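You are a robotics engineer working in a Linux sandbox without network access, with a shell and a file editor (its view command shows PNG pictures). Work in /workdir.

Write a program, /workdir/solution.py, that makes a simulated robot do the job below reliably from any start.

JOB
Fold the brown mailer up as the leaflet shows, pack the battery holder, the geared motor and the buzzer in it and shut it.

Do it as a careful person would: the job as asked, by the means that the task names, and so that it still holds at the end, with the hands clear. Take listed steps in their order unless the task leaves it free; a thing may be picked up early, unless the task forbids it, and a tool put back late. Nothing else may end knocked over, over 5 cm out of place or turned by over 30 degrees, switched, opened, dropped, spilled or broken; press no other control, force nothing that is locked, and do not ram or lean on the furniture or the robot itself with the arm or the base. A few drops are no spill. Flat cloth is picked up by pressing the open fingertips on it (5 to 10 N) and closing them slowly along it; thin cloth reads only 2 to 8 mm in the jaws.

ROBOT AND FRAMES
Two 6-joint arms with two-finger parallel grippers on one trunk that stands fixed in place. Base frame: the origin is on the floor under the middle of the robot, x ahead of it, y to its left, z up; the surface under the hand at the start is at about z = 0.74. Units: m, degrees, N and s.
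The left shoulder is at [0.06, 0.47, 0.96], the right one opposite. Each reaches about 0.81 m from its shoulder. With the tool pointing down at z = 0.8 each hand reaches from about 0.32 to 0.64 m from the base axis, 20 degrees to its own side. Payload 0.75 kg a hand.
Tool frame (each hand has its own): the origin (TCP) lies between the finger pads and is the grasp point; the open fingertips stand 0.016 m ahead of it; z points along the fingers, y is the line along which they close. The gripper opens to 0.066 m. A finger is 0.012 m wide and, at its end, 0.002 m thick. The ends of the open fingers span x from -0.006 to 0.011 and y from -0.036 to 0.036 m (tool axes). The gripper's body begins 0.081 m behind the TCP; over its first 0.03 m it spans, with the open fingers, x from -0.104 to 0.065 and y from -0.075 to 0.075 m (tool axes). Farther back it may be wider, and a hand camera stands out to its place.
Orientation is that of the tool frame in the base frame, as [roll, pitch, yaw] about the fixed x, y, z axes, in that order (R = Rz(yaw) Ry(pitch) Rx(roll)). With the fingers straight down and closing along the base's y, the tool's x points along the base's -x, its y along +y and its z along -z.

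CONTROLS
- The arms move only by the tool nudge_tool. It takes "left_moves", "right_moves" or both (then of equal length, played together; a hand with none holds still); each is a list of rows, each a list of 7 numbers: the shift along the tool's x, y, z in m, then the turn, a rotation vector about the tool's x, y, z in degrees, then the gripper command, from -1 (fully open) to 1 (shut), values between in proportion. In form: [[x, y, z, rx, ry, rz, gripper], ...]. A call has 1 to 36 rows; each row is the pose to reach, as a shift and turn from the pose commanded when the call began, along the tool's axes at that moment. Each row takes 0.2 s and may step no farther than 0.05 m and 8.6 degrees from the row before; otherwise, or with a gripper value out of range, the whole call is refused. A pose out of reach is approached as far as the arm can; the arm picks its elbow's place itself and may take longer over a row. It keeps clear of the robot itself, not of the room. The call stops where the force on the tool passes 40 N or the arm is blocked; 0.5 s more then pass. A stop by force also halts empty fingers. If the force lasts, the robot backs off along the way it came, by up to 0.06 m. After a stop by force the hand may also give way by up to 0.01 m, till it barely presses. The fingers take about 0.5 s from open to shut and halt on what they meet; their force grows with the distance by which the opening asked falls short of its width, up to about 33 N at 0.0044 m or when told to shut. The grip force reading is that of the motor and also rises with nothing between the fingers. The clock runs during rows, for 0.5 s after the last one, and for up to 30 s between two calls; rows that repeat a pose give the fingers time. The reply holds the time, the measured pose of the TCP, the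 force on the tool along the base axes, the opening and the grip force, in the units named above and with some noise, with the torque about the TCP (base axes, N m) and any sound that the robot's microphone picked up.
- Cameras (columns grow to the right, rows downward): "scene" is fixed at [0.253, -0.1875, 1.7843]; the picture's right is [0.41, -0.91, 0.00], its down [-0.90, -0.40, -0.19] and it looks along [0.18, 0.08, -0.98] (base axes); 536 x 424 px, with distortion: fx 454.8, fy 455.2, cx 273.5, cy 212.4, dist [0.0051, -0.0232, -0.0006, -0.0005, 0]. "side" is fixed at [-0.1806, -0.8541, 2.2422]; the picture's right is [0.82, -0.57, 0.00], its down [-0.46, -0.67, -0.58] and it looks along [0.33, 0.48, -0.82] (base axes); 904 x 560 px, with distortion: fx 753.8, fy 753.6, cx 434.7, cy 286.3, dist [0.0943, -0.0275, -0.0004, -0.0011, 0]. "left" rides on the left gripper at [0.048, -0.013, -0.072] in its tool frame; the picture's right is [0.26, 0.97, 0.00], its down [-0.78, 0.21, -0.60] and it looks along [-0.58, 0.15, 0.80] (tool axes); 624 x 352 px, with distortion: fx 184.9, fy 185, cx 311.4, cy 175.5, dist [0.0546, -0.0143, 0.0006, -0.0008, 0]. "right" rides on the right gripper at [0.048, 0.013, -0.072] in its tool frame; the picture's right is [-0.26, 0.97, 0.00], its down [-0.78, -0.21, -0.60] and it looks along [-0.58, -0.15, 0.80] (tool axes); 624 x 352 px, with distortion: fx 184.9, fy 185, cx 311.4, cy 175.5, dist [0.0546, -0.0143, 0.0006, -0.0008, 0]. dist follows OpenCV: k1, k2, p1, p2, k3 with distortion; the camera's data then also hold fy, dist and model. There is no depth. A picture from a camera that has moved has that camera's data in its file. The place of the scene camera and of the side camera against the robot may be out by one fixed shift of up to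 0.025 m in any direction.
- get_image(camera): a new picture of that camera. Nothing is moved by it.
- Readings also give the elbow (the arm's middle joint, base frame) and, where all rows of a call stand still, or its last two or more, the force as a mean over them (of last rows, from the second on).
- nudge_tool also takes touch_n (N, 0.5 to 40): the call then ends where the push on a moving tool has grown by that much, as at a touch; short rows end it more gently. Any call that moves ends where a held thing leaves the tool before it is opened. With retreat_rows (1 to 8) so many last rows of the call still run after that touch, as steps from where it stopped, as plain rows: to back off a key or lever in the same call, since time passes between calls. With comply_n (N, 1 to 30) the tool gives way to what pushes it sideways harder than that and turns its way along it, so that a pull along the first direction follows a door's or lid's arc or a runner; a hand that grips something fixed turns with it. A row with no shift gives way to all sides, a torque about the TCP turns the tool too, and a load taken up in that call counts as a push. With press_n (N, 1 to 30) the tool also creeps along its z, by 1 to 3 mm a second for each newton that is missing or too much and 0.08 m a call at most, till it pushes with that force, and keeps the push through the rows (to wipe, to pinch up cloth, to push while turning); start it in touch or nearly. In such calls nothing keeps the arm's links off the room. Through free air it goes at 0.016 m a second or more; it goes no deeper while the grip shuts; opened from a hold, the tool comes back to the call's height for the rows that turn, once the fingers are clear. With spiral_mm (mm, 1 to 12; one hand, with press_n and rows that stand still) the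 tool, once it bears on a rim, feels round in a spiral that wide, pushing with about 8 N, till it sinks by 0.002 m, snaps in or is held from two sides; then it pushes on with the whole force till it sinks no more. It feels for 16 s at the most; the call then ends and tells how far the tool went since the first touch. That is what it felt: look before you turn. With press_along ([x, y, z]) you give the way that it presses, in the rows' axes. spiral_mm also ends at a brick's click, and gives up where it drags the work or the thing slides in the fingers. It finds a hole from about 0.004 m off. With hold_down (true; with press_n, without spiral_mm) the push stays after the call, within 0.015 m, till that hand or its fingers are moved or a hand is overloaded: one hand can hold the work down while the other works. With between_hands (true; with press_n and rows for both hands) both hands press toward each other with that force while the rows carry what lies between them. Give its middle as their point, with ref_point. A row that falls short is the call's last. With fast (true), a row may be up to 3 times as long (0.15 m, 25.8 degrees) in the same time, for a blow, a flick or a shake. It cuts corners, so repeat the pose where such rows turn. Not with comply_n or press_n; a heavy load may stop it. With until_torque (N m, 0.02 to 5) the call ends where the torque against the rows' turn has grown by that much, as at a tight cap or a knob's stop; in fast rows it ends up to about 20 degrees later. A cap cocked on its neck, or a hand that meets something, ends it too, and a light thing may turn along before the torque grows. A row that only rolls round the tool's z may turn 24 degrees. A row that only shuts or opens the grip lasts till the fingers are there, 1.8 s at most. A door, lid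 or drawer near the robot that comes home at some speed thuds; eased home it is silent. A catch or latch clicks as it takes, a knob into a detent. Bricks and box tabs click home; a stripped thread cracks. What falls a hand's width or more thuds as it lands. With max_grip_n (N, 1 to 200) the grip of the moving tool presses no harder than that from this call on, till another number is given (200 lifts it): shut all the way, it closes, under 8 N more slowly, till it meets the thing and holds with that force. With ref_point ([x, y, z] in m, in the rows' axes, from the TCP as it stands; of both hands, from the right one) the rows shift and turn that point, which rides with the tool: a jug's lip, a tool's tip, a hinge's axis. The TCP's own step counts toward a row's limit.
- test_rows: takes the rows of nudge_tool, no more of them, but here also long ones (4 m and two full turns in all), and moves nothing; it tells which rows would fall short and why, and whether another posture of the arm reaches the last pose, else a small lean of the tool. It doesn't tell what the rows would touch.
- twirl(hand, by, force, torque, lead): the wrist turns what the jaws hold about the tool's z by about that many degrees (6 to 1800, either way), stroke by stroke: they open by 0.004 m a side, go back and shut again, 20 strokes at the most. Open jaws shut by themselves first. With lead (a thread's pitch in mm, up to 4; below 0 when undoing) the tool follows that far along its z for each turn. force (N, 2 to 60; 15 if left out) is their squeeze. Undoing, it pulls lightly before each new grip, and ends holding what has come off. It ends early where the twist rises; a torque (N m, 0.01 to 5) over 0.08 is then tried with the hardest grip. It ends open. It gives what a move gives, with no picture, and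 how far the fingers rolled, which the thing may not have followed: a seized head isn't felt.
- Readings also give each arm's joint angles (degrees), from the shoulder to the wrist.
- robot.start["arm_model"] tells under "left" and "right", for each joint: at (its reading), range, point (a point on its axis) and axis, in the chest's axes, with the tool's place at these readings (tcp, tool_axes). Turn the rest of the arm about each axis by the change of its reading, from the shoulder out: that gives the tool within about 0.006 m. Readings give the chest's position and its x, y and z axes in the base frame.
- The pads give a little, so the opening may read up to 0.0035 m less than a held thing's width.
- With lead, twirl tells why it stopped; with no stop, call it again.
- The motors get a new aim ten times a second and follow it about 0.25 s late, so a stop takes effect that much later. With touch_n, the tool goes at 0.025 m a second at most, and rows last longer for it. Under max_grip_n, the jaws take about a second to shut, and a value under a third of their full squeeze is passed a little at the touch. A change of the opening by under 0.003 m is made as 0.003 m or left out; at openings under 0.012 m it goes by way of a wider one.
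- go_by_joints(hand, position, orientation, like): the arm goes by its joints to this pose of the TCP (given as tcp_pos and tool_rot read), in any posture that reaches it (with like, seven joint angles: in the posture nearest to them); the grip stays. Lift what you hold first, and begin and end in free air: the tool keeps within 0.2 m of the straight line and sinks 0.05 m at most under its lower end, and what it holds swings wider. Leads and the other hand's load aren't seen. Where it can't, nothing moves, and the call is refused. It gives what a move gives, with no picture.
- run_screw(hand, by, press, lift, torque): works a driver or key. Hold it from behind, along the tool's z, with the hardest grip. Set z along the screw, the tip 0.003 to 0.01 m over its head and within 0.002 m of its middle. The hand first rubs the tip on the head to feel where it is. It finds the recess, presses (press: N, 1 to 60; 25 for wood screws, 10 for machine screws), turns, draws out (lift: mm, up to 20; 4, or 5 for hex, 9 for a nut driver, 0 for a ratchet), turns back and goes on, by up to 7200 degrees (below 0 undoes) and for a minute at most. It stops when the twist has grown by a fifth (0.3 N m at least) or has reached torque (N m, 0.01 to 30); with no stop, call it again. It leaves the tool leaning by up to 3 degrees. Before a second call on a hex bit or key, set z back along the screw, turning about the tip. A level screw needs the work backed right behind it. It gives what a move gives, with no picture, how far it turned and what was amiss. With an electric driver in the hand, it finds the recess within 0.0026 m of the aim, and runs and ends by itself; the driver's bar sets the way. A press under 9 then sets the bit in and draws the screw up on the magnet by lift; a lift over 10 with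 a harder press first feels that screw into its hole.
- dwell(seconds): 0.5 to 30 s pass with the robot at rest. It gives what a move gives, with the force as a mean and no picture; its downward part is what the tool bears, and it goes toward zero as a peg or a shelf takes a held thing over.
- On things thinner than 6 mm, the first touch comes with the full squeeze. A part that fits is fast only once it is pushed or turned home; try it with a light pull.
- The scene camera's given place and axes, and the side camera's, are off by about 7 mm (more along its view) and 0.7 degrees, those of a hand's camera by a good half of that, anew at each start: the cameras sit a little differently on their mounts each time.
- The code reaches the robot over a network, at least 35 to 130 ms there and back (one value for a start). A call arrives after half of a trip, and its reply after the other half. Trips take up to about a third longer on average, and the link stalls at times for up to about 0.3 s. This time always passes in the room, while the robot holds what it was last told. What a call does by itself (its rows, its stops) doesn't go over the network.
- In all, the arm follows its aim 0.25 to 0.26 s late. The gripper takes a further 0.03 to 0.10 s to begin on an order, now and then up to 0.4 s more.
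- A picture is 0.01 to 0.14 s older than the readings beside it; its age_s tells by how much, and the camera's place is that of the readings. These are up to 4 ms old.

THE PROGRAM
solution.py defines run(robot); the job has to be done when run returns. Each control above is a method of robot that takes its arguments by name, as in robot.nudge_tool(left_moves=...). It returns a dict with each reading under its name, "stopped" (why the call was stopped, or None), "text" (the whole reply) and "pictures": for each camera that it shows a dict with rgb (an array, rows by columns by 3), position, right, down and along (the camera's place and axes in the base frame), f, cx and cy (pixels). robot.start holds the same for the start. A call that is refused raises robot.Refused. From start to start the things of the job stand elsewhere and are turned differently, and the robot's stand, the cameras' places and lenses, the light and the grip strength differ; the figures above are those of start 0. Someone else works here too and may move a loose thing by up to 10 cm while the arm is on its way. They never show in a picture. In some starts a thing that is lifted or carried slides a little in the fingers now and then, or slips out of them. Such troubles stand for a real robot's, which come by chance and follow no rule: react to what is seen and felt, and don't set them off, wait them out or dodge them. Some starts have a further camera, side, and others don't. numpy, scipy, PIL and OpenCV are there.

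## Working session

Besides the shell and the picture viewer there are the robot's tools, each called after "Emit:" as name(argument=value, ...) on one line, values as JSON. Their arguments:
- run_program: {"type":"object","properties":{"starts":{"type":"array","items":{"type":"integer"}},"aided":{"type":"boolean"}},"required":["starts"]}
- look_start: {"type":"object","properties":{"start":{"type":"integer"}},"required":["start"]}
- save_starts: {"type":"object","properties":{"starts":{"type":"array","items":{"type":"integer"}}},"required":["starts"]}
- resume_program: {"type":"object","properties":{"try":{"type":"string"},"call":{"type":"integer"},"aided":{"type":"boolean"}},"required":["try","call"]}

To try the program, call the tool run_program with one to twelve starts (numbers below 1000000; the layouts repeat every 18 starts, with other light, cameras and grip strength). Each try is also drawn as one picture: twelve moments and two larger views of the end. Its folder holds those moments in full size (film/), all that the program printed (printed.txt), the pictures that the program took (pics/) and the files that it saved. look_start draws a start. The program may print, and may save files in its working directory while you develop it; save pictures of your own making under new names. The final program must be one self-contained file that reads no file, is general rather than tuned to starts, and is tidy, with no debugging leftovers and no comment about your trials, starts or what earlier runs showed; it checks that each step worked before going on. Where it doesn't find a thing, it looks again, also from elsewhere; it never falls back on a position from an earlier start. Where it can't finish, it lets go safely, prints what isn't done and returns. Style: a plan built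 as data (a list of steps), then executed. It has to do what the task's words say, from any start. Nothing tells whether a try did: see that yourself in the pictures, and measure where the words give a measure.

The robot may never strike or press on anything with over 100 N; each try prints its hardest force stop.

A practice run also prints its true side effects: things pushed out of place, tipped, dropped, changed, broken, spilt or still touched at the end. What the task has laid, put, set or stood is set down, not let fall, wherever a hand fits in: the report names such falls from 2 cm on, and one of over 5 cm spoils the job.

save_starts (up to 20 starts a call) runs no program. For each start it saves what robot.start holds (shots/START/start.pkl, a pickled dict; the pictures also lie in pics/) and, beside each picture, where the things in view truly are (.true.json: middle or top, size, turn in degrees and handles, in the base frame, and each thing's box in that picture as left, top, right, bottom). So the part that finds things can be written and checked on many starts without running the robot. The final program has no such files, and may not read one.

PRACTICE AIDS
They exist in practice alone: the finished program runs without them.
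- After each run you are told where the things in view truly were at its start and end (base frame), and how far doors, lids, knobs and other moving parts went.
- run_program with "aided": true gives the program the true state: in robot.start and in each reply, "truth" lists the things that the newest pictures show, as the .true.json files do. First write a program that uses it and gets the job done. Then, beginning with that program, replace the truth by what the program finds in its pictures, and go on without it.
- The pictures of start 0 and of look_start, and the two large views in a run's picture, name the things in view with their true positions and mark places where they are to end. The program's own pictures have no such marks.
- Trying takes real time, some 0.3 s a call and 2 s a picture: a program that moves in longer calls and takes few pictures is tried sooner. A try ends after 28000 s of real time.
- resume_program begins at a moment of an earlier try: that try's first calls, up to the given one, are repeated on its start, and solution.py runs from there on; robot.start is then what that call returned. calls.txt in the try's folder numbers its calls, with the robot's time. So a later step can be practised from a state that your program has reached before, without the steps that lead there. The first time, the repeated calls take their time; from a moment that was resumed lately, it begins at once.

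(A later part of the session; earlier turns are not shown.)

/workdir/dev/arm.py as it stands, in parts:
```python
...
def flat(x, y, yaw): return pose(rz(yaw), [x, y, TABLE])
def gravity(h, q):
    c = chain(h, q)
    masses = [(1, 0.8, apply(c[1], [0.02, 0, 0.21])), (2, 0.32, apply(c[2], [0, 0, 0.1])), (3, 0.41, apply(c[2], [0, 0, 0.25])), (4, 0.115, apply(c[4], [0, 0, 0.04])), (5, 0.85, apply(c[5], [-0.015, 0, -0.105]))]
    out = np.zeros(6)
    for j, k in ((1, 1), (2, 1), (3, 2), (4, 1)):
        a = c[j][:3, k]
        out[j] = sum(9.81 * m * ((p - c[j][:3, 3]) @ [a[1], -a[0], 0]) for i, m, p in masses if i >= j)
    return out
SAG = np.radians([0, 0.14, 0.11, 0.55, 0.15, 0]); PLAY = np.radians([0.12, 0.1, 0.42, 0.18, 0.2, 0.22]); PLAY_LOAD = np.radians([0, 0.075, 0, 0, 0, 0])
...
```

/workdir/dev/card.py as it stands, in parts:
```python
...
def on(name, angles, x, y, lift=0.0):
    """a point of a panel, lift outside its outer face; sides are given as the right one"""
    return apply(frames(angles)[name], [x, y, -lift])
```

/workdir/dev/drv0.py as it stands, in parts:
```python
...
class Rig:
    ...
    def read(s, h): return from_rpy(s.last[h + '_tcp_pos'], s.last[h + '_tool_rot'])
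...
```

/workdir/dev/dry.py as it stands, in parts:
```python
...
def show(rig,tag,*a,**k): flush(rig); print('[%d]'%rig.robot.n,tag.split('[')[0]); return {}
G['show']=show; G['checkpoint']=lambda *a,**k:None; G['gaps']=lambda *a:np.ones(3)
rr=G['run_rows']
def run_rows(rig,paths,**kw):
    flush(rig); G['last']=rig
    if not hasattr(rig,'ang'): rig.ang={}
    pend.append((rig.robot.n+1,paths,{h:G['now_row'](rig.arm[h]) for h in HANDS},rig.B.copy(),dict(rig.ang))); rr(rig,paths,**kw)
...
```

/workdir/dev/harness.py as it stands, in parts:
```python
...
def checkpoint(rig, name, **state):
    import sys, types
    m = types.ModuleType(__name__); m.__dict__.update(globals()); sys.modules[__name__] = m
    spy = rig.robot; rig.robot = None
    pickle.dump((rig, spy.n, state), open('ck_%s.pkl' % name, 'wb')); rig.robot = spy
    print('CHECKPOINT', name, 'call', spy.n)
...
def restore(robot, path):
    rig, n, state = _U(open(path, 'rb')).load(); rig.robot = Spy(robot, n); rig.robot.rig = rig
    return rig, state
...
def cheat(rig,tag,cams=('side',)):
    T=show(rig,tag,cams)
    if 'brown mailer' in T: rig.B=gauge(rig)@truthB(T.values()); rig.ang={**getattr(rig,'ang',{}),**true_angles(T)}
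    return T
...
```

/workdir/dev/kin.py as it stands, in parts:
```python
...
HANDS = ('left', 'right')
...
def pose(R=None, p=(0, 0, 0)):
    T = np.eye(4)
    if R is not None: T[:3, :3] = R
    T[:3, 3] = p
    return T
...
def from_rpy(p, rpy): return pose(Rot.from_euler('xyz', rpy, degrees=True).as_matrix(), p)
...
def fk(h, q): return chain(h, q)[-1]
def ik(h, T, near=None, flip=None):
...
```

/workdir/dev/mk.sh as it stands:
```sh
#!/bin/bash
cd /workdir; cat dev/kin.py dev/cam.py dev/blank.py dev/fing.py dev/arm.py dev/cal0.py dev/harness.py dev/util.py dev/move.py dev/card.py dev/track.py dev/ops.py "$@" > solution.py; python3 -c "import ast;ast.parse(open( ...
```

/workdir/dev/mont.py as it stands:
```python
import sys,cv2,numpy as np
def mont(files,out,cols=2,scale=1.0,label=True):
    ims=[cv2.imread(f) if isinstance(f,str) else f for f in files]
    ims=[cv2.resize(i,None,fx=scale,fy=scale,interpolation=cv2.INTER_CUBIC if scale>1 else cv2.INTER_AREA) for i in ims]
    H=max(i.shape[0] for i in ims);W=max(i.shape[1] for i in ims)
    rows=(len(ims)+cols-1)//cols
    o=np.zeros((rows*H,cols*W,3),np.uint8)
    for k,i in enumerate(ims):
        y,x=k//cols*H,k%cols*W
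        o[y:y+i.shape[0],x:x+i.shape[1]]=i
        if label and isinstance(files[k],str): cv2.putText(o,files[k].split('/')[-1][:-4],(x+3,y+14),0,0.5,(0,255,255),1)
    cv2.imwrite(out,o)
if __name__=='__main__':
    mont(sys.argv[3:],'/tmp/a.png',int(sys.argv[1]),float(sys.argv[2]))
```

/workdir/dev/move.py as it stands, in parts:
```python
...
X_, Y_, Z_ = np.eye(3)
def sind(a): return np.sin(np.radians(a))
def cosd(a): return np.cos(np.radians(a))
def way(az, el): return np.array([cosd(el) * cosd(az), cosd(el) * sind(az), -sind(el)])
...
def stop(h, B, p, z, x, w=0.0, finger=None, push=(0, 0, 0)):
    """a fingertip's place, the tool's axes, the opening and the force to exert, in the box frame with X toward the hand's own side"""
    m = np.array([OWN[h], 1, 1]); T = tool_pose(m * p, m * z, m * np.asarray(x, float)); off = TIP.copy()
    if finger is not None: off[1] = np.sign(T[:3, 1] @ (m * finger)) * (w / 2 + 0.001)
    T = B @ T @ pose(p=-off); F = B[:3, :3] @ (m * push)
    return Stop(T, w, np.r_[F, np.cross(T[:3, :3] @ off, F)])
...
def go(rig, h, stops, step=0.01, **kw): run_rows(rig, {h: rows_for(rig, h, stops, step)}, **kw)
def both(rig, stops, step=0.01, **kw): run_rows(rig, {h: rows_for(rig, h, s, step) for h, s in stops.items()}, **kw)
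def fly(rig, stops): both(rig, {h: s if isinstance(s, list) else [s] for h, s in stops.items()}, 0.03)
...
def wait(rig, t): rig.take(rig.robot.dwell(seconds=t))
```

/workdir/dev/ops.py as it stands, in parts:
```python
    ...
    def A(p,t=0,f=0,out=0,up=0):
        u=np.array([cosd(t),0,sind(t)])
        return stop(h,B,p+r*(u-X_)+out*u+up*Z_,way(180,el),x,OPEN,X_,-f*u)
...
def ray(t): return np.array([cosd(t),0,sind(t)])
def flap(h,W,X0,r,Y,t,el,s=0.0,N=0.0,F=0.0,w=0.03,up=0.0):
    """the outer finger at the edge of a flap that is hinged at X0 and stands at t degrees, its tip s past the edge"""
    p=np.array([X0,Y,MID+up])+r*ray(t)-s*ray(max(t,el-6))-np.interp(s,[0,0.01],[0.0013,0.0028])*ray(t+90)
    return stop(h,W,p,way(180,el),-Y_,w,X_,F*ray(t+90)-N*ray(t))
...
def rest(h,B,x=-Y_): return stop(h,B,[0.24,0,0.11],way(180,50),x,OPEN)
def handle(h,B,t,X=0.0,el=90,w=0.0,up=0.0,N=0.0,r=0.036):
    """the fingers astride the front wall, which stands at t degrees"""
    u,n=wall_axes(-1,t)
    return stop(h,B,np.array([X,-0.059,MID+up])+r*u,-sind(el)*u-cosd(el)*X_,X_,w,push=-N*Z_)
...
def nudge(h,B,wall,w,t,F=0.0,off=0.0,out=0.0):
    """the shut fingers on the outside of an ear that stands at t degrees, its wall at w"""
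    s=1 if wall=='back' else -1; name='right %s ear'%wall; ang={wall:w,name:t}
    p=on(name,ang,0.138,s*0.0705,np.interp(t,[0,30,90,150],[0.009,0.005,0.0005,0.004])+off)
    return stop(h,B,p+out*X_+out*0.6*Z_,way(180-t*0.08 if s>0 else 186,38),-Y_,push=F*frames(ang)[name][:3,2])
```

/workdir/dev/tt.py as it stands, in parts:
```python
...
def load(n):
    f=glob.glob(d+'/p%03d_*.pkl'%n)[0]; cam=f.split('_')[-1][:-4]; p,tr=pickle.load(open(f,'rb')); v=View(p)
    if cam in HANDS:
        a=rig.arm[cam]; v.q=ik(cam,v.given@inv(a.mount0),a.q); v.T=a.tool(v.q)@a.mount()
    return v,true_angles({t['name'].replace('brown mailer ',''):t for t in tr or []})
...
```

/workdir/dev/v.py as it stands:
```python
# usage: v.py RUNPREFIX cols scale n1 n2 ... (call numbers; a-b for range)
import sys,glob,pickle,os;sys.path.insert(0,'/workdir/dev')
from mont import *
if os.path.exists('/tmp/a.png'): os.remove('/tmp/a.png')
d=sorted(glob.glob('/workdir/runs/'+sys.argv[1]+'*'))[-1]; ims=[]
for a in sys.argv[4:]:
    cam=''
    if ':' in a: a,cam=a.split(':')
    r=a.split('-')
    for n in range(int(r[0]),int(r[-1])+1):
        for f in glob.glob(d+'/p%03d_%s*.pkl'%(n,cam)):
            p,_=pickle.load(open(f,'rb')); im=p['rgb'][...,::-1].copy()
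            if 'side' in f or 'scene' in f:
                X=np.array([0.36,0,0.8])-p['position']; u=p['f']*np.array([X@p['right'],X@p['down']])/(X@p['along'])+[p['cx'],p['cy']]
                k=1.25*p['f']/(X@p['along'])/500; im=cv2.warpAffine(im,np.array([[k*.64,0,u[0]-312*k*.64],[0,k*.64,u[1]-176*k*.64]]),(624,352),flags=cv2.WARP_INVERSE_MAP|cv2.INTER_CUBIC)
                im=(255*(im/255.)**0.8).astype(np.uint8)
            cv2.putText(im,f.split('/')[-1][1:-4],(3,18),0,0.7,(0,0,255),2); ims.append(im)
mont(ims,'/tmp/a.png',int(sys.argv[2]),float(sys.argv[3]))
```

```bash
cd /workdir
cat >> dev/ops.py <<'E'
def astride(h,B,o,roll,gap=0.0,Y=-0.005,rho=0.04,shut=False,up=0.0,out=0.0):
    """one finger behind the outer side wall (at o degrees), the other on the inner wall, which is rolled over by roll degrees"""
    ang={'right outer':o,'right top':roll/2,'right inner':roll/2}; P=on('right inner',ang,0.1732+rho,Y,0.001+gap)
    el=np.interp(roll,[50,90,130,160],[34,57,78,88]); w=0.06 if o<90 else min((0.1008+gap-P[0])/sind(el)-0.002,0.064)
    skew=np.interp(el,[45,85],[0,26])
    return stop(h,B,P+up*Z_+out*X_+w*shut/2*way(0,90-el),cosd(skew)*way(180,el)+sind(skew)*Y_,-Y_,0.0 if shut else w,-X_)
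E
cat > dev/exp26.py <<'E'
def side(rig,f,b):
    B=rig.B; A=rig.ang; t=A['front']; O,T,I=[f+' '+n for n in ('outer','top','inner')]; cams=('side','scene',f)
    H=lambda t,**k:handle(b,B,t,0.035,66,**{'r':0.04,**k}); U=lambda X,z:stop(f,B,[X,-0.02,z],way(180,40),-Y_,OPEN,X_)
    fly(rig,{b:rest(b,B,X_),f:rest(f,B)}); fly(rig,{b:H(t,w=0.04,r=0.1),f:[U(0.27,0.03),U(0.26,0.012)]})
    both(rig,{b:[H(t,w=0.04)],f:[U(0.252,0.002)]},0.015); go(rig,b,[H(t)]*4,max_grip_n=20); go(rig,b,[H(88,up=0.016)],0.008); A['front']=88; show(rig,'lifted',cams)
    go(rig,f,[U(0.217,0.002)]); go(rig,b,[H(88),H(88,N=10)],0.005); show(rig,'down',cams)
    L=lambda t,F=2:flap(f,B,0.0983,0.1417,-0.02,t,np.interp(t,[10,96],[40,28]),0.025,0,F,np.interp(t,[30,90],[OPEN,0.04]))
    for t in (48,96):
        go(rig,f,[L(u) for u in range(t-40,t+1,8)],0.012); A[O]=min(t,90); show(rig,'%d'%t,cams)
    R=lambda r,F=3:stop(f,B,on('right inner',{'right outer':90,'right top':r/2,'right inner':r/2},0.215,-0.02,0.0015),way(180,np.interp(r,[20,90],[28,40])),-Y_,0.04,X_,F*ray(180+r))
    go(rig,f,[R(r) for r in (30,45,60,75,90)],0.008); A[T]=A[I]=45; show(rig,'bent',cams); checkpoint(rig,'bent'+f)
    S=lambda *a,**k:astride(f,B,*a,**k)
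    go(rig,f,[R(r,0) for r in (60,30)]+[L(u,0) for u in (90,70,55)]+[S(48,45,out=0.03)],0.015); A[O]=48; A[T]=A[I]=22; show(rig,'let go',cams)
    for seq in (((48,45),(62,48),(76,50),(89.9,52)),((90,65),(90,78),(90,90)),((90,103),(90,116),(90,130)),((90,145),(90,160),(90,170))):
        go(rig,f,[S(*a) for a in seq],0.006); A[O]=90; A[T]=A[I]=seq[-1][1]/2; show(rig,'roll %d w=%.4f'%(seq[-1][1],rig.arm[f].width),cams)
    go(rig,f,[S(90,180,shut=True)]*6,max_grip_n=200); A[T]=A[I]=90; show(rig,'shut w=%.4f'%rig.arm[f].width,cams)
    go(rig,f,[S(90,180,gap=0.008)]*3+[S(90,180,gap=0.008,up=0.06)],0.015)
    go(rig,b,[H(88),H(88,w=0.03),H(88,w=0.03),H(88,w=0.03,r=0.1)],0.015,max_grip_n=200); cheat(rig,'free',cams); checkpoint(rig,f)
def run(robot):
    rig,st=restore(robot,'/workdir/runs/042_start14/ck_ears.pkl'); rig.ang.update(back=78.4,front=80.2)
    side(rig,'right','left')
E
dev/mk.sh dev/exp26.py; python3 dev/dry.py
```

```text
   200  l.rail:deck 5@1.0 q5=18
   201  l.rail:deck -0@0.5 q5=14
   202  l.rail:deck 4@0.2 q5=14
   203  l.tip-:front -2@0.7 q5=17
[203] lifted
[205] down
   206  r.fin-:RI -6@0.3
[206] 48
   207  r.fin-:RI -4@1.0
[207] 96
   208  r.tip-:RI -3@0.3 r.hump:RW -4@1.0
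[208] bent
   209  r.hump:RW 3@0.1
[209] let go
[210] roll 52 w=0.0600
   211   q5=17
[211] roll 90 w=0.0545
   212   q5=13
[212] roll 130 w=0.0399
[213] roll 170 w=0.0168
   214  r.fin-:RO -4@0.2 r.root+:RT -3@1.0 r.fin+:RI -6@0.2 r.fin+:RFE -7@0.3
[214] shut w=0.0000
   215  r.tip+:RFE -3@0.1 l.hump/rail:HAND 1@1.0
   216  l.hump/rail:HAND 1@0.3
[216] free
```

```bash
cd /workdir; python3 - <<'E'
s=open('dev/exp26.py').read()
s=s.replace("t=A['front'];","t=90;").replace("H(88","H(90").replace("A['front']=88","A['front']=87")
a="    go(rig,f,[S(90,180,gap=0.008)]*3+[S(90,180,gap=0.008,up=0.06)],0.015)\n"
s=s.replace(a,"").replace("H(90,w=0.03,r=0.1)],0.015,max_grip_n=200); cheat","H(90,w=0.03,r=0.09),rest(b,B,X_)],0.02,max_grip_n=200)\n"+a+"    cheat")
s=s.replace("[28,40])),-Y_","[28,30])),-Y_").replace("for r in (30,45,60,75,90)","for r in (30,45,60,75,85)")
open('dev/exp26.py','w').write(s)
E
sed -i 's/skew=np.interp(el,\[45,85\],\[0,26\])/skew=np.interp(el,[60,85],[0,25])/; s/\[34,57,78,88\]/[34,60,82,90]/' dev/ops.py
dev/mk.sh dev/exp26.py; python3 dev/dry.py | grep -v '^\['
```

```text
   202  l.fin-:front -4@0.5
   203  l.fin-:front -6@0.3
   205  l.fin-:front -4@0.1
   206  l.fin-:front -3@0.1 r.fin-:RI -6@0.3
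   207  l.fin-:front -3@0.1 r.fin-:RI -4@1.0
   208  l.fin-:front -3@0.1 r.hump:RW -3@1.0
   209  l.fin-:front -3@0.1
   210  l.fin-:front -3@0.1
   211  l.fin-:front -3@0.2
   212  l.fin-:front -3@0.2 l.hump/rail:HAND 9@0.8
   213  l.fin-:front -3@0.4 r.fin-:RT 3@0.8
   214  l.fin-:front -3@0.2 r.fin-:RO -4@0.2 r.root-:RT -2@0.8 r.fin+:RI -6@0.2 r.fin+:RFE -6@0.2
   215  l.fin-:front -3@0.1
   216  r.tip+:RFE -3@0.1
```

Emit:
resume_program(try="042_start14", call=198, aided=true)

```text
start 14: the program crashed; ended at 539 s after 38 calls; force stops 0; side effects: homework box front is still touched; homework box right side is still touched; picture: runs/043_start14/film.png
truly, at the start (base frame, m): brown mailer middle [0.309, -0.025, 0.741], turned -104.0 degrees; battery holder middle [0.396, 0.338, 0.749], turned 33.0 degrees; brown mailer inside top [0.313, -0.026, 0.743], turned -104.0 degrees; geared motor middle [0.352, -0.459, 0.749], turned 122.0 degrees; buzzer middle [0.489, -0.262, 0.748], turned 80.0 degrees; brown mailer left outer wall middle [0.341, 0.104, 0.741], turned to -0.0 degrees (shut 90.0, open 0.0); brown mailer left back ear middle [0.428, 0.071, 0.741], turned to 0.0 degrees (shut 90.0, open 0.0); brown mailer left wall top middle [0.35, 0.14, 0.741], turned to 0.0 degrees (shut 90.0, open 0.0); brown mailer left front ear middle [0.25, 0.115, 0.741], turned to -0.0 degrees (shut 90.0, open 0.0); brown mailer right back ear middle [0.368, -0.165, 0.741], turned to 0.0 degrees (shut 90.0, open 0.0); brown mailer back wall middle [0.399, -0.047, 0.741], turned to -0.0 degrees (shut 90.0, open 0.0); brown mailer left inner wall middle [0.359, 0.176, 0.741], turned to 0.0 degrees (shut 90.0, open 0.0); brown mailer right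 lid wing middle [0.461, -0.179, 0.741], turned to 0.0 degrees (shut 90.0, open 0.0); brown mailer right inner wall middle [0.259, -0.225, 0.741], turned to 0.0 degrees (shut 90.0, open 0.0); brown mailer front wall middle [0.219, -0.002, 0.741], turned to 0.0 degrees (shut 90.0, open 0.0); brown mailer right wall top middle [0.268, -0.189, 0.741], turned to 0.0 degrees (shut 90.0, open 0.0)
truly, at the end (base frame, m): brown mailer middle [0.351, 0.011, 0.742], turned -86.0 degrees; battery holder middle [0.421, 0.413, 0.749], turned 35.0 degrees; brown mailer inside top [0.355, 0.012, 0.743], turned -86.0 degrees; geared motor middle [0.352, -0.459, 0.749], turned 122.0 degrees; buzzer middle [0.489, -0.262, 0.748], turned 80.0 degrees; brown mailer right wall top middle [0.359, -0.086, 0.813], turned to 14.0 degrees (shut 90.0, open 0.0); brown mailer right inner wall middle [0.358, -0.078, 0.849], turned to -0.7 degrees (shut 90.0, open 0.0); brown mailer front wall middle [0.292, 0.007, 0.775], turned to 89.6 degrees (shut 90.0, open 0.0); brown mailer right outer wall middle [0.359, -0.087, 0.776], turned to 89.4 degrees (shut 90.0, open 0.0); brown mailer right front ear middle [0.325, -0.082, 0.774], turned to 99.1 degrees (shut 90.0, open 0.0); brown mailer right back ear middle [0.399, -0.08, 0.779], turned to 89.9 degrees (shut 90.0, open 0.0); brown mailer left front ear middle [0.311, 0.102, 0.774], turned to 93.4 degrees (shut 90.0, open 0.0); brown mailer right lid wing middle [0.431, -0.095, 0.866], turned to -0.3 degrees (shut 90.0, open 0.0); brown mailer left back ear middle [0.384, 0.108, 0.779], turned to 91.7 degrees (shut 90.0, open 0.0); brown mailer back wall middle [0.417, 0.017, 0.775], turned to 78.1 degrees (shut 90.0, open 0.0); brown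 mailer lid middle [0.422, 0.017, 0.865], turned to 14.2 degrees (shut 90.0, open 0.0)
truly, parts that move: brown mailer left outer wall turns from 90 (shut) to 0 (open) degrees: -0 at the start, -0.1 to 0.5 on the way, 0.3 at the end; brown mailer left back ear turns from 90 (shut) to 0 (open) degrees: 0 at the start, -0.9 to 153.3 on the way, 91.7 at the end; brown mailer left wall top turns from 90 (shut) to 0 (open) degrees: 0 at the start, 0 to 0.7 on the way, 0.6 at the end; brown mailer left front ear turns from 90 (shut) to 0 (open) degrees: -0 at the start, -6.2 to 155.9 on the way, 93.4 at the end; brown mailer right back ear turns from 90 (shut) to 0 (open) degrees: 0 at the start, -0.9 to 149.8 on the way, 89.9 at the end; brown mailer back wall turns from 90 (shut) to 0 (open) degrees: -0 at the start, -0 to 79.8 on the way, 78.1 at the end; brown mailer left inner wall turns from 90 (shut) to 0 (open) degrees: 0 at the start, 0 to 0 on the way, -0 at the end; brown mailer right lid wing turns from 90 (shut) to 0 (open) degrees: 0 at the start, -0.3 to 0.5 on the way, -0.3 at the end
[206] lifted: M[0.348, 0.007, 0.749] -87.0 t7 Bk=78.1 F=82.8 LBE=91.7 LFE=93.5 lid=14.7 RBE=89.5 RFE=99.0 RWT=0.4
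[211] down: M[0.349, 0.007, 0.742] -87.0 t0 Bk=78.0 F=89.0 LBE=91.7 LFE=93.4 LOW=0.5 lid=14.7 RBE=89.5 RFE=99.0 RIW=2.3 ROW=5.5 RWT=2.6
[215] 48: M[0.349, 0.007, 0.742] -87.0 t0 Bk=78.0 F=89.0 LBE=91.7 LFE=93.4 LOW=0.5 RBE=89.5 RFE=99.0 RIW=6.8 RLW=0.3 ROW=42.4 RWT=7.8
[219] 96: M[0.349, 0.008, 0.742] -87.0 t0 F=89.0 LBE=91.7 LFE=93.4 LOW=0.5 lid=14.7 RBE=91.2 RFE=99.0 RIW=7.2 RLW=0.3 ROW=90.6 RWT=8.5
[223] bent: M[0.349, 0.008, 0.741] -87.0 t0 Bk=78.3 F=89.0 LBE=91.7 LFE=93.4 lid=14.2 RBE=96.4 RFE=99.0 RIW=14.9 RLW=-0.3 ROW=90.6 RWT=63.8
CHECKPOINT bentright call 223
[227] let go: M[0.349, 0.008, 0.742] -87.0 t0 Bk=78.3 F=89.0 LBE=91.7 LFE=93.4 LOW=0.5 RBE=89.6 RFE=99.0 RIW=1.1 RLW=-0.3 ROW=34.3 RWT=26.4
[231] roll 52 w=0.0606: M[0.351, 0.011, 0.741] -85.0 t0 F=89.5 LBE=91.7 LFE=93.4 LOW=0.3 lid=14.2 RBE=89.6 RFE=99.0 RIW=-4.8 RLW=-0.3 ROW=86.7 RWT=2.0
[235] roll 90 w=0.0542: M[0.351, 0.011, 0.741] -85.0 t0 Bk=78.1 F=89.4 LBE=91.7 LFE=93.4 lid=14.2 RBE=91.3 RFE=99.5 RIW=-0.8 RLW=-0.3 ROW=90.6 RWT=16.1
   [236] stopped in row 3 (right hand): the held thing left the tool; the commanded pose is now the measured one
Traceback (most recent call last):
  File "solution.py", line 708, in run
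    side(rig,'right','left')
    ~~~~^^^^^^^^^^^^^^^^^^^^
  File "solution.py", line 701, in side
    go(rig,f,[S(*a) for a in seq],0.006); A[O]=90; A[T]=A[I]=seq[-1][1]/2; show(rig,'roll %d w=%.4f'%(seq[-1][1],rig.arm[f].width),cams)
    ~~^^^^^^^^^^^^^^^^^^^^^^^^^^^^^^^^^^
  File "solution.py", line 465, in go
    def go(rig, h, stops, step=0.01, **kw): run_rows(rig, {h: rows_for(rig, h, stops, step)}, **kw)
                                            ~~~~~~~~^^^^^^^^^^^^^^^^^^^^^^^^^^^^^^^^^^^^^^^^^^^^^^^
  File "solution.py", line 464, in run_rows
    if rig.reply['stopped'] or 'out of reach' in rig.reply['text']: raise Trouble(rig.reply['stopped'] or 'short')
                                                                    ^^^^^^^^^^^^^^^^^^^^^^^^^^^^^^^^^^^^^^^^^^^^^^
<run_path>.Trouble: stopped in row 3 (right hand): the held thing left the tool; the commanded pose is now the measured one
```

```bash
cd /workdir; python3 dev/v.py 043 3 0.75 221:side 223:right 225:side 227:right 229:side 231:right
```

```text
(no output)
```

View /tmp/a.png

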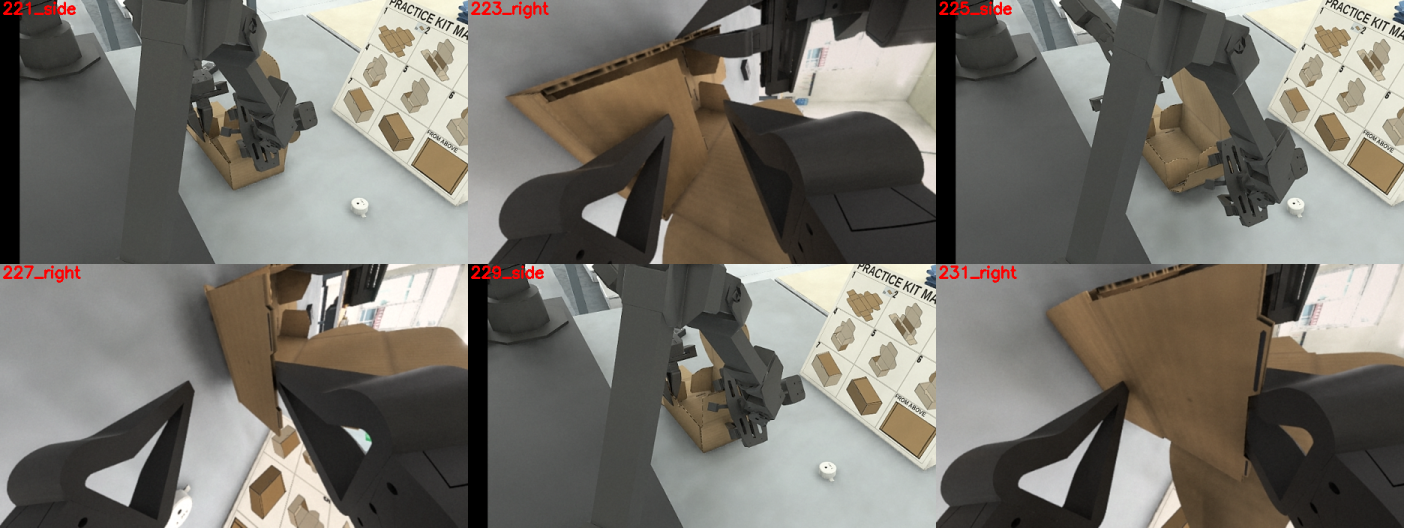

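```bash
cd /workdir
cat > solution.py <<'E'
def run(robot):
    def p(t,r): print(t,r['left_tcp_pos'],r['right_tcp_pos'],r['right_tool_rot'],r['right_grip_width'],r['left_ft_force'])
    p('start',robot.start); p('dwell',robot.dwell(seconds=2))
    p('zero',robot.nudge_tool(right_moves=[[0,0,0,0,0,0,-0.6]]*2))
    p('back',robot.nudge_tool(right_moves=[[0,0,-0.02*k,0,0,0,-0.6] for k in (1,2,3,4)]))
    r=robot.nudge_tool(left_moves=[[0,0,0,0,0,0,0]]*3+[[0,0,-0.02*k,0,0,0,0] for k in (1,2,3)]); p('left',r)
E
python3 - <<'E'
import pickle,sys,numpy as np
sys.path.insert(0,'dev'); from kin import *
np.set_printoptions(precision=4,suppress=True)
L=pickle.load(open('runs/043_start14/log.pkl','rb'))
for e in L[-2:]:
    for h in HANDS: T=fk(h,e[h]['cmd']); print(e['n'],h,'cmd',T[:3,3],'z',T[:3,2],'aim',fk(h,e[h]['aim'])[:3,3],e[h]['pos'])
E
```

```text
Traceback (most recent call last):
  File "<stdin>", line 6, in <module>
KeyError: 'n'
```

Emit:
resume_program(try="043_start14", call=236)

```text
start 14: the program ran to its end; ended at 546 s after 4 calls; force stops 0; side effects: homework box right inner is still touched; picture: runs/044_start14/film.png
truly, at the start (base frame, m): brown mailer middle [0.309, -0.025, 0.741], turned -104.0 degrees; battery holder middle [0.396, 0.338, 0.749], turned 33.0 degrees; brown mailer inside top [0.313, -0.026, 0.743], turned -104.0 degrees; geared motor middle [0.352, -0.459, 0.749], turned 122.0 degrees; buzzer middle [0.489, -0.262, 0.748], turned 80.0 degrees; brown mailer left outer wall middle [0.341, 0.104, 0.741], turned to -0.0 degrees (shut 90.0, open 0.0); brown mailer left back ear middle [0.428, 0.071, 0.741], turned to 0.0 degrees (shut 90.0, open 0.0); brown mailer left wall top middle [0.35, 0.14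, 0.741], turned to 0.0 degrees (shut 90.0, open 0.0); brown mailer left front ear middle [0.25, 0.115, 0.741], turned to -0.0 degrees (shut 90.0, open 0.0); brown mailer right back ear middle [0.368, -0.165, 0.741], turned to 0.0 degrees (shut 90.0, open 0.0); brown mailer back wall middle [0.399, -0.047, 0.741], turned to -0.0 degrees (shut 90.0, open 0.0); brown mailer left inner wall middle [0.359, 0.176, 0.741], turned to 0.0 degrees (shut 90.0, open 0.0); brown mailer right lid wing middle [0.461, -0.179, 0.741], turned to 0.0 degrees (shut 90.0, open 0.0); brown mailer right inner wall middle [0.259, -0.225, 0.741], turned to 0.0 degrees (shut 90.0, open 0.0); brown mailer front wall middle [0.219, -0.002, 0.741], turned to 0.0 degrees (shut 90.0, open 0.0); brown mailer right wall top middle [0.268, -0.189, 0.741], turned to 0.0 degrees (shut 90.0, open 0.0)
truly, at the end (base frame, m): brown mailer middle [0.351, 0.011, 0.741], turned -86.0 degrees; battery holder middle [0.421, 0.413, 0.749], turned 35.0 degrees; brown mailer inside top [0.355, 0.011, 0.743], turned -86.0 degrees; geared motor middle [0.352, -0.459, 0.749], turned 122.0 degrees; buzzer middle [0.489, -0.262, 0.748], turned 80.0 degrees; brown mailer right inner wall middle [0.359, -0.12, 0.843], turned to 0.6 degrees (shut 90.0, open 0.0); brown mailer left front ear middle [0.31, 0.102, 0.776], turned to 93.4 degrees (shut 90.0, open 0.0); brown mailer right wall top middle [0.359, -0.116, 0.807], turned to 18.7 degrees (shut 90.0, open 0.0); brown mailer front wall middle [0.289, 0.007, 0.775], turned to 85.5 degrees (shut 90.0, open 0.0); brown mailer right lid wing middle [0.429, -0.097, 0.866], turned to -0.3 degrees (shut 90.0, open 0.0); brown mailer right front ear middle [0.321,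 -0.082, 0.776], turned to 99.0 degrees (shut 90.0, open 0.0); brown mailer right outer wall middle [0.358, -0.102, 0.773], turned to 65.3 degrees (shut 90.0, open 0.0); brown mailer left back ear middle [0.385, 0.107, 0.779], turned to 91.7 degrees (shut 90.0, open 0.0); brown mailer right back ear middle [0.397, -0.082, 0.779], turned to 89.6 degrees (shut 90.0, open 0.0); brown mailer left outer wall middle [0.343, 0.143, 0.742], turned to 0.3 degrees (shut 90.0, open 0.0); brown mailer left lid wing middle [0.415, 0.127, 0.866], turned to 0.2 degrees (shut 90.0, open 0.0)
truly, parts that move: brown mailer left outer wall turns from 90 (shut) to 0 (open) degrees: -0 at the start, -0 to 0.5 on the way, 0.3 at the end; brown mailer left back ear turns from 90 (shut) to 0 (open) degrees: 0 at the start, 0 to 91.8 on the way, 91.7 at the end; brown mailer left wall top turns from 90 (shut) to 0 (open) degrees: 0 at the start, 0 to 0.6 on the way, 0.6 at the end; brown mailer left front ear turns from 90 (shut) to 0 (open) degrees: -0 at the start, -0 to 93.5 on the way, 93.4 at the end; brown mailer right back ear turns from 90 (shut) to 0 (open) degrees: 0 at the start, 0 to 96.4 on the way, 89.6 at the end; brown mailer back wall turns from 90 (shut) to 0 (open) degrees: -0 at the start, -0 to 78.4 on the way, 77.9 at the end; brown mailer left inner wall turns from 90 (shut) to 0 (open) degrees: 0 at the start, 0 to 0 on the way, -0 at the end; brown mailer right lid wing turns from 90 (shut) to 0 (open) degrees: 0 at the start, -0.3 to 0.3 on the way, -0.3 at the end
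start [0.2862, 0.0401, 0.7989] [0.3489, -0.0684, 0.8201] [157.6, 13.5, -177.1] 0.0461 [-0.8, 1.2, 0.0]
dwell [0.2864, 0.0403, 0.7989] [0.349, -0.0686, 0.8201] [157.6, 13.5, -177.1] 0.0461 [-0.8, 1.9, 0.4]
zero [0.2864, 0.0403, 0.7989] [0.3491, -0.0688, 0.82] [157.6, 13.5, -177.1] 0.0534 [-1.2, 1.8, -0.5]
back [0.2864, 0.0403, 0.7989] [0.3322, -0.0992, 0.8873] [157.8, 13.2, -177.0] 0.0531 [-0.4, 1.2, -0.4]
left [0.2834, 0.0644, 0.8475] [0.3319, -0.0995, 0.8871] [157.9, 13.1, -176.9] 0.0531 [4.8, -7.1, -4.2]
```

```bash
cd /workdir; python3 - <<'E'
import pickle,sys,numpy as np
sys.path.insert(0,'dev'); from kin import *
np.set_printoptions(precision=4,suppress=True)
L=pickle.load(open('runs/043_start14/log.pkl','rb'))
for e in L[-2:]:
    for h in HANDS: T=fk(h,e[h]['cmd']); print(e[h]['n'],h,'cmd',T[:3,3],'z',T[:3,2],'aim',fk(h,e[h]['aim'])[:3,3],e[h]['pos'],e[h]['f'])
E
tail -22 runs/043_start14/texts.txt | cut -c1-200
```

```text
232 left cmd [0.2811 0.0413 0.7928] z [ 0.0406 -0.4018 -0.9148] aim [0.2862 0.0396 0.7989] [0.2856, 0.0396, 0.7989] [-0.9, 1.0, 13.9]
232 right cmd [ 0.352  -0.07    0.8206] z [ 0.0364  0.5022 -0.864 ] aim [ 0.3515 -0.0762  0.8145] [0.3569, -0.0714, 0.8288] [-5.3, -8.1, 17.6]
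236 left cmd [0.2811 0.0413 0.7928] z [ 0.0406 -0.4018 -0.9148] aim [0.2862 0.0396 0.7989] [0.2864, 0.0403, 0.7989] [-1.0, 1.6, 0.4]
236 right cmd [ 0.337  -0.0573  0.8083] z [ 0.3912  0.2091 -0.8962] aim [ 0.3368 -0.0641  0.802 ] [0.3487, -0.0684, 0.8202] [-2.4, -3.3, 1.1]
[235] taken
[236] clock: 538.9
left_tcp_pos: [0.2864, 0.0403, 0.7989]
left_tool_rot: [178.4, 24.5, 93.2]
left_ft_force: [-1.0, 1.6, 0.4]
left_torque: [-0.06, -0.23, 0.11]
left_grip_width: 0.002
left_finger_force: 20.3
left_joint angles: [58.1, 29.0, 0.0, 106.2, 24.9, 24.3, -49.3]
left_elbow: [0.1641, 0.302, 1.1929]
right_tcp_pos: [0.3487, -0.0684, 0.8202]
right_tool_rot: [157.6, 13.5, -177.1]
right_ft_force: [-2.4, -3.3, 1.1]
right_torque: [0.07, -0.15, 0.0]
right_grip_width: 0.0461
right_finger_force: 0.4
right_joint angles: [52.3, 26.4, 0.0, 106.0, 12.7, 22.5, 36.0]
right_elbow: [0.174, -0.322, 1.2022]
right joints allow a turn about the tool's z of: [140.0, -210.0]
chest position: [-0.0001, -0.0001, 0.96]
chest axes: [[1.0, 0.0, 0.0], [0.0, 1.0, 0.0], [0.0, 0.0, 1.0]]
stopped in row 3 (right hand): the held thing left the tool; the commanded pose is now the measured one
```

```bash
cd /workdir; dev/mk.sh dev/exp26.py; cat > /tmp/t.py <<'E'
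G={'__name__':'sol'}; exec(open('/workdir/solution.py').read(),G); globals().update(G)
np.set_printoptions(precision=2,suppress=True)
for h,p0,r0,d,p1,r1 in (('right',[0.3487,-0.0684,0.8202],[157.6,13.5,-177.1],-0.08,[0.3322,-0.0992,0.8873],[157.8,13.2,-177.0]),('left',[0.2864,0.0403,0.7989],[178.4,24.5,93.2],-0.06,[0.2834,0.0644,0.8475],[178.4,24.5,93.2])):
    T0=from_rpy(p0,r0); T1=T0@pose(p=[0,0,d]); q0,q1=ik(h,T0),ik(h,T1); g=gravity(h,q1); qm=ik(h,from_rpy(p1,r1))
    print(h,'moved',np.degrees(q1-q0),'read-cmd',np.degrees(qm-q1),'\n sag',np.degrees(SAG*g),'play',np.degrees(-(PLAY+PLAY_LOAD*abs(g))*np.sign(q1-q0)))
E
python3 /tmp/t.py
```

```text
right moved [ -1.03 -13.52   5.03  -2.41   8.48   1.98] read-cmd [ 0.09  0.62  0.06  0.24 -0.33 -0.17] 
 sag [0.   0.91 0.43 0.01 0.06 0.  ] play [ 0.12  0.59 -0.42  0.18 -0.2  -0.22]
left moved [  1.55 -10.07   3.98   3.64   6.05  -2.92] read-cmd [-0.04  0.81  0.13 -0.58 -0.88  0.63] 
 sag [0.   0.96 0.4  0.09 0.05 0.  ] play [-0.12  0.62 -0.42 -0.18 -0.2   0.22]
```

```bash
cd /workdir
python3 - <<'E'
s=open('dev/exp26.py').read()
i=s.index("    go(rig,f,[R(r,0) for r in (60,30)]"); j=s.index("        go(rig,f,[S(*a) for a in seq]")
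s=s[:i]+'''    wait(rig,5); C=lambda o,r:stop(f,B,on('right inner',{'right outer':o,'right top':r},0.2132,-0.005,0.001),way(180,32),-Y_)
    go(rig,f,[C(90,80),C(90,80),C(70,60),C(48,42),S(45,40)],0.01); A[O]=45; A[T]=40; A[I]=0; show(rig,'let go',cams)
    for seq in (((60,45),(75,50),(89.9,54)),((90,65),(90,78),(90,90)),((90,103),(90,116),(90,130)),((90,145),(90,160),(90,170))):
'''+s[j:]
s=s.replace("; checkpoint(rig,'bent'+f)","").replace("cams=('side','scene',f)","cams=('scene',f)").replace("; show(rig,'lifted',cams)","").replace("; show(rig,'down',cams)","").replace("; show(rig,'%d'%t,cams)","")
open('dev/exp26.py','w').write(s)
s=open('dev/ops.py').read()
s=s.replace("ang={'right outer':o,'right top':roll/2,'right inner':roll/2}; P=","top=np.interp(roll,[0,30,105],[0,20,90]); ang={'right outer':o,'right top':top,'right inner':roll-top}; P=")
open('dev/ops.py','w').write(s)
E
dev/mk.sh dev/exp26.py; python3 dev/dry.py | grep -v '^\[' | sed 's/l.fin-:front[^ ]* [^ ]*//' | awk 'NF>1'
```

```text
   206   r.fin-:RI -6@0.3
   207   r.fin-:RI -4@1.0
   208   r.hump:RW -3@1.0
   210   r.fin-:RI -5@0.2 r.hump:RW -2@0.1
   212   r.hump:RW 1@1.0
   213   r.hump:RW 2@0.2 r.hump:lid 2@0.8 r.hump:tuck 3@0.8
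   214   r.fin-:RT 3@0.8
   215   r.fin-:RO -4@0.2 r.root-:RT -2@0.8 r.fin+:RI -6@0.2 r.fin+:RFE -6@0.5
   217  r.tip+:RFE -3@0.1
```

Emit:
resume_program(try="042_start14", call=198, aided=true)

```text
start 14: the program ran to its end; ended at 555 s after 35 calls; force stops 0; side effects: homework box right side is still touched; homework box right inner is still touched; homework box front is still touched; picture: runs/045_start14/film.png
truly, at the start (base frame, m): brown mailer middle [0.309, -0.025, 0.741], turned -104.0 degrees; battery holder middle [0.396, 0.338, 0.749], turned 33.0 degrees; brown mailer inside top [0.313, -0.026, 0.743], turned -104.0 degrees; geared motor middle [0.352, -0.459, 0.749], turned 122.0 degrees; buzzer middle [0.489, -0.262, 0.748], turned 80.0 degrees; brown mailer left outer wall middle [0.341, 0.104, 0.741], turned to -0.0 degrees (shut 90.0, open 0.0); brown mailer left back ear middle [0.428, 0.071, 0.741], turned to 0.0 degrees (shut 90.0, open 0.0); brown mailer left wall top middle [0.35, 0.14, 0.741], turned to 0.0 degrees (shut 90.0, open 0.0); brown mailer left front ear middle [0.25, 0.115, 0.741], turned to -0.0 degrees (shut 90.0, open 0.0); brown mailer right back ear middle [0.368, -0.165, 0.741], turned to 0.0 degrees (shut 90.0, open 0.0); brown mailer back wall middle [0.399, -0.047, 0.741], turned to -0.0 degrees (shut 90.0, open 0.0); brown mailer left inner wall middle [0.359, 0.176, 0.741], turned to 0.0 degrees (shut 90.0, open 0.0); brown mailer right lid wing middle [0.461, -0.179, 0.741], turned to 0.0 degrees (shut 90.0, open 0.0); brown mailer right inner wall middle [0.259, -0.225, 0.741], turned to 0.0 degrees (shut 90.0, open 0.0); brown mailer front wall middle [0.219, -0.002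, 0.741], turned to 0.0 degrees (shut 90.0, open 0.0); brown mailer right wall top middle [0.268, -0.189, 0.741], turned to 0.0 degrees (shut 90.0, open 0.0)
truly, at the end (base frame, m): brown mailer middle [0.335, -0.004, 0.78], turned -89.0 degrees; battery holder middle [0.421, 0.413, 0.749], turned 35.0 degrees; brown mailer inside top [0.34, -0.004, 0.78], turned -89.0 degrees; geared motor middle [0.352, -0.459, 0.749], turned 122.0 degrees; buzzer middle [0.489, -0.262, 0.748], turned 80.0 degrees; brown mailer right inner wall middle [0.353, -0.079, 0.827], turned to 101.5 degrees (shut 90.0, open 0.0); brown mailer right wall top middle [0.363, -0.093, 0.855], turned to 52.8 degrees (shut 90.0, open 0.0); brown mailer right outer wall middle [0.35, -0.099, 0.822], turned to 88.8 degrees (shut 90.0, open 0.0); brown mailer right front ear middle [0.317, -0.094, 0.835], turned to 90.0 degrees (shut 90.0, open 0.0); brown mailer right back ear middle [0.386, -0.096, 0.81], turned to 89.3 degrees (shut 90.0, open 0.0); brown mailer front wall middle [0.29, 0.0, 0.833], turned to 85.1 degrees (shut 90.0, open 0.0); brown mailer right lid wing middle [0.442, -0.104, 0.884], turned to 0.5 degrees (shut 90.0, open 0.0); brown mailer left inner wall middle [0.333, 0.201, 0.762], turned to 0.5 degrees (shut 90.0, open 0.0); brown mailer back wall middle [0.407, -0.002, 0.788], turned to 81.5 degrees (shut 90.0, open 0.0); brown mailer left wall top middle [0.333, 0.165, 0.764], turned to 0.7 degrees (shut 90.0, open 0.0); brown mailer lid middle [0.44, 0.008, 0.872], turned to 14.2 degrees (shut 90.0, open 0.0)
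truly, parts that move: brown mailer left outer wall turns from 90 (shut) to 0 (open) degrees: -0 at the start, -0 to 0.1 on the way, 0.1 at the end; brown mailer left back ear turns from 90 (shut) to 0 (open) degrees: 0 at the start, 0 to 91.8 on the way, 91.7 at the end; brown mailer left wall top turns from 90 (shut) to 0 (open) degrees: 0 at the start, 0 to 0.7 on the way, 0.7 at the end; brown mailer left front ear turns from 90 (shut) to 0 (open) degrees: -0 at the start, -0 to 93.5 on the way, 93.4 at the end; brown mailer right back ear turns from 90 (shut) to 0 (open) degrees: 0 at the start, 0 to 98.7 on the way, 89.3 at the end; brown mailer back wall turns from 90 (shut) to 0 (open) degrees: -0 at the start, -0 to 81.5 on the way, 81.5 at the end; brown mailer left inner wall turns from 90 (shut) to 0 (open) degrees: 0 at the start, 0 to 0.5 on the way, 0.5 at the end; brown mailer right lid wing turns from 90 (shut) to 0 (open) degrees: 0 at the start, 0 to 0.5 on the way, 0.5 at the end
[210] bent: M[0.349, 0.007, 0.741] -87.0 t0 Bk=78.2 F=89.0 LBE=91.7 LFE=93.4 lid=14.6 RBE=96.5 RFE=99.0 RIW=15.1 ROW=90.6 RWT=64.1
[214] let go: M[0.349, 0.007, 0.742] -87.0 t0 Bk=77.7 F=89.0 LBE=91.7 LFE=93.4 RBE=89.6 RFE=99.0 RIW=3.6 RLW=0.5 ROW=50.4 RWT=36.4
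[217] roll 54 w=0.0600: M[0.349, 0.007, 0.741] -87.0 t0 F=89.0 LBE=91.7 LFE=93.4 lid=14.7 RBE=93.5 RFE=99.0 RIW=5.6 RLW=0.5 ROW=90.6 RWT=46.6
[220] roll 90 w=0.0539: M[0.349, 0.007, 0.741] -87.0 t0 Bk=78.5 F=89.0 LBE=91.7 LFE=93.4 lid=14.6 RBE=98.7 RFE=99.0 RIW=19.0 RLW=0.5 ROW=90.6 RWT=70.1
[223] roll 130 w=0.0389: M[0.35, 0.008, 0.741] -87.0 t0 Bk=78.7 F=88.9 LBE=91.7 LFE=93.4 RBE=95.1 RFE=100.9 RIW=70.8 RLW=0.5 ROW=90.6 RWT=61.5
[226] roll 170 w=0.0194: M[0.35, 0.008, 0.741] -87.0 t0 Bk=79.0 F=89.0 LBE=91.7 LFE=93.4 RBE=91.4 RFE=93.5 RIW=106.3 RLW=0.5 ROW=90.1 RWT=54.8
[229] shut w=0.0081: M[0.35, 0.008, 0.741] -87.0 t0 Bk=80.0 F=89.0 LBE=91.7 LFE=93.4 RBE=90.0 RFE=89.9 RIW=122.5 RLW=0.5 ROW=90.4 RWT=56.3
[233] free: M[0.335, -0.004, 0.78] -89.0 t22 Bk=81.5 F=85.1 LIW=0.5 LWT=0.7 lid=14.2 RBE=89.3 RFE=90.0 RIW=101.5 RLW=0.5 ROW=88.8 RWT=52.8
CHECKPOINT right call 233
```

```bash
cd /workdir; python3 dev/v.py 045 2 1 220:right 226:right 229:right 228:scene
```

```text
(no output)
```

View /tmp/a.png

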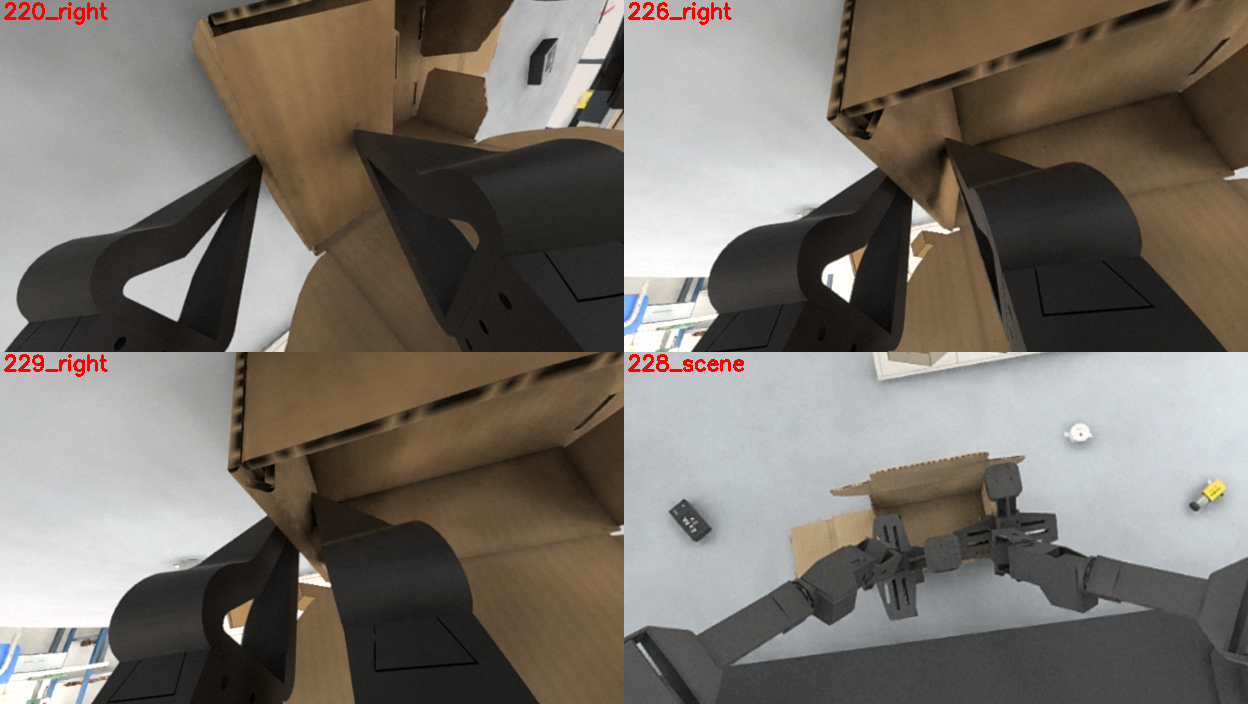

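```bash
cd /workdir
python3 - <<'E'
s=open('dev/exp26.py').read()
s=s.replace("fly(rig,{b:H(t,w=0.04,r=0.1),f:[U(0.27,0.03),U(0.26,0.012)]})","fly(rig,{b:H(t,w=0.04,r=0.1),f:[U(0.28,0.03),U(0.275,0.012)]})")
s=s.replace("both(rig,{b:[H(t,w=0.04)],f:[U(0.252,0.002)]},0.015)","go(rig,b,[H(t,w=0.04)],0.015)")
s=s.replace("    go(rig,f,[U(0.217,0.002)]); go(rig,b,[H(90),H(90,N=10)],0.005)","    B=rig.B=flat(0.37,0,-np.pi/2); both(rig,{b:[H(90,up=0.016)],f:[U(0.255,0.002)]}); go(rig,f,[U(0.217,0.002)]); go(rig,b,[H(90),H(90,N=10)],0.005); cheat(rig,'down',cams); B0,B=B,rig.B")
s=s.replace("for r in (30,45,60,75,85)],0.008); A[T]=A[I]=45; show(rig,'bent',cams)","for r in (30,45,60,75,85)],0.008); A[T]=A[I]=45")
s=s.replace("show(rig,'let go',cams)","show(rig,'let go',cams); checkpoint(rig,'go'+f,B0=B0); roll(rig,f,b,B0)\ndef roll(rig,f,b,B0):\n    B=rig.B; A=rig.ang; O,T,I=[f+' '+n for n in ('outer','top','inner')]; cams=(f,); S=lambda *a,**k:astride(f,B,*a,**k); H=lambda t,**k:handle(b,B0,t,0.035,66,**{'r':0.04,**k})")
s=s.replace("S(90,180,gap=0.008)]*3+[S(90,180,gap=0.008,up=0.06)","S(90,180,gap=0.02)]*3+[S(90,180,gap=0.02,up=0.06)")
open('dev/exp26.py','w').write(s)
s=open('dev/ops.py').read()
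s=s.replace("gap=0.0,Y=-0.005,rho=0.04,shut","gap=0.0,shut").replace("    top=np.interp(roll,[0,30,105]","    rho=np.interp(roll,[60,180],[0.034,0.054]); Y=np.interp(roll,[60,180],[0.004,0.012]); top=np.interp(roll,[0,30,105]").replace("skew=np.interp(el,[60,85],[0,25])","skew=np.interp(el,[60,88],[0,33])")
open('dev/ops.py','w').write(s)
E
sed -i 's/0.2132,-0.005,0.001/0.2072,0.004,0.001/' dev/exp26.py
dev/mk.sh dev/exp26.py; python3 dev/dry.py | grep -v '^\[' | sed 's/l.fin-:front[^ ]* [^ ]*//' | awk 'NF>1'
```

```text
   205  r.tip-:RI -2@0.5
   207   r.fin-:RI -6@0.3
   208   r.fin-:RI -4@1.0
   209   r.hump:RW -3@1.0
   211   r.fin-:RI -5@0.2 r.hump:RW -0@0.1
   214   r.tip+:RI -2@0.5 r.hump:lid 2@0.8 r.hump:tuck 2@0.8
   215   r.cam:front 3@1.0
   216   r.cam:front 2@0.5 r.fin-:RO -4@0.2 r.root-:RT -1@0.8 r.fin+:RI -6@0.2 r.root+:RFE -6@0.3
   218  r.cam:front 2@0.1 r.fin+:RFE 1@0.1
```

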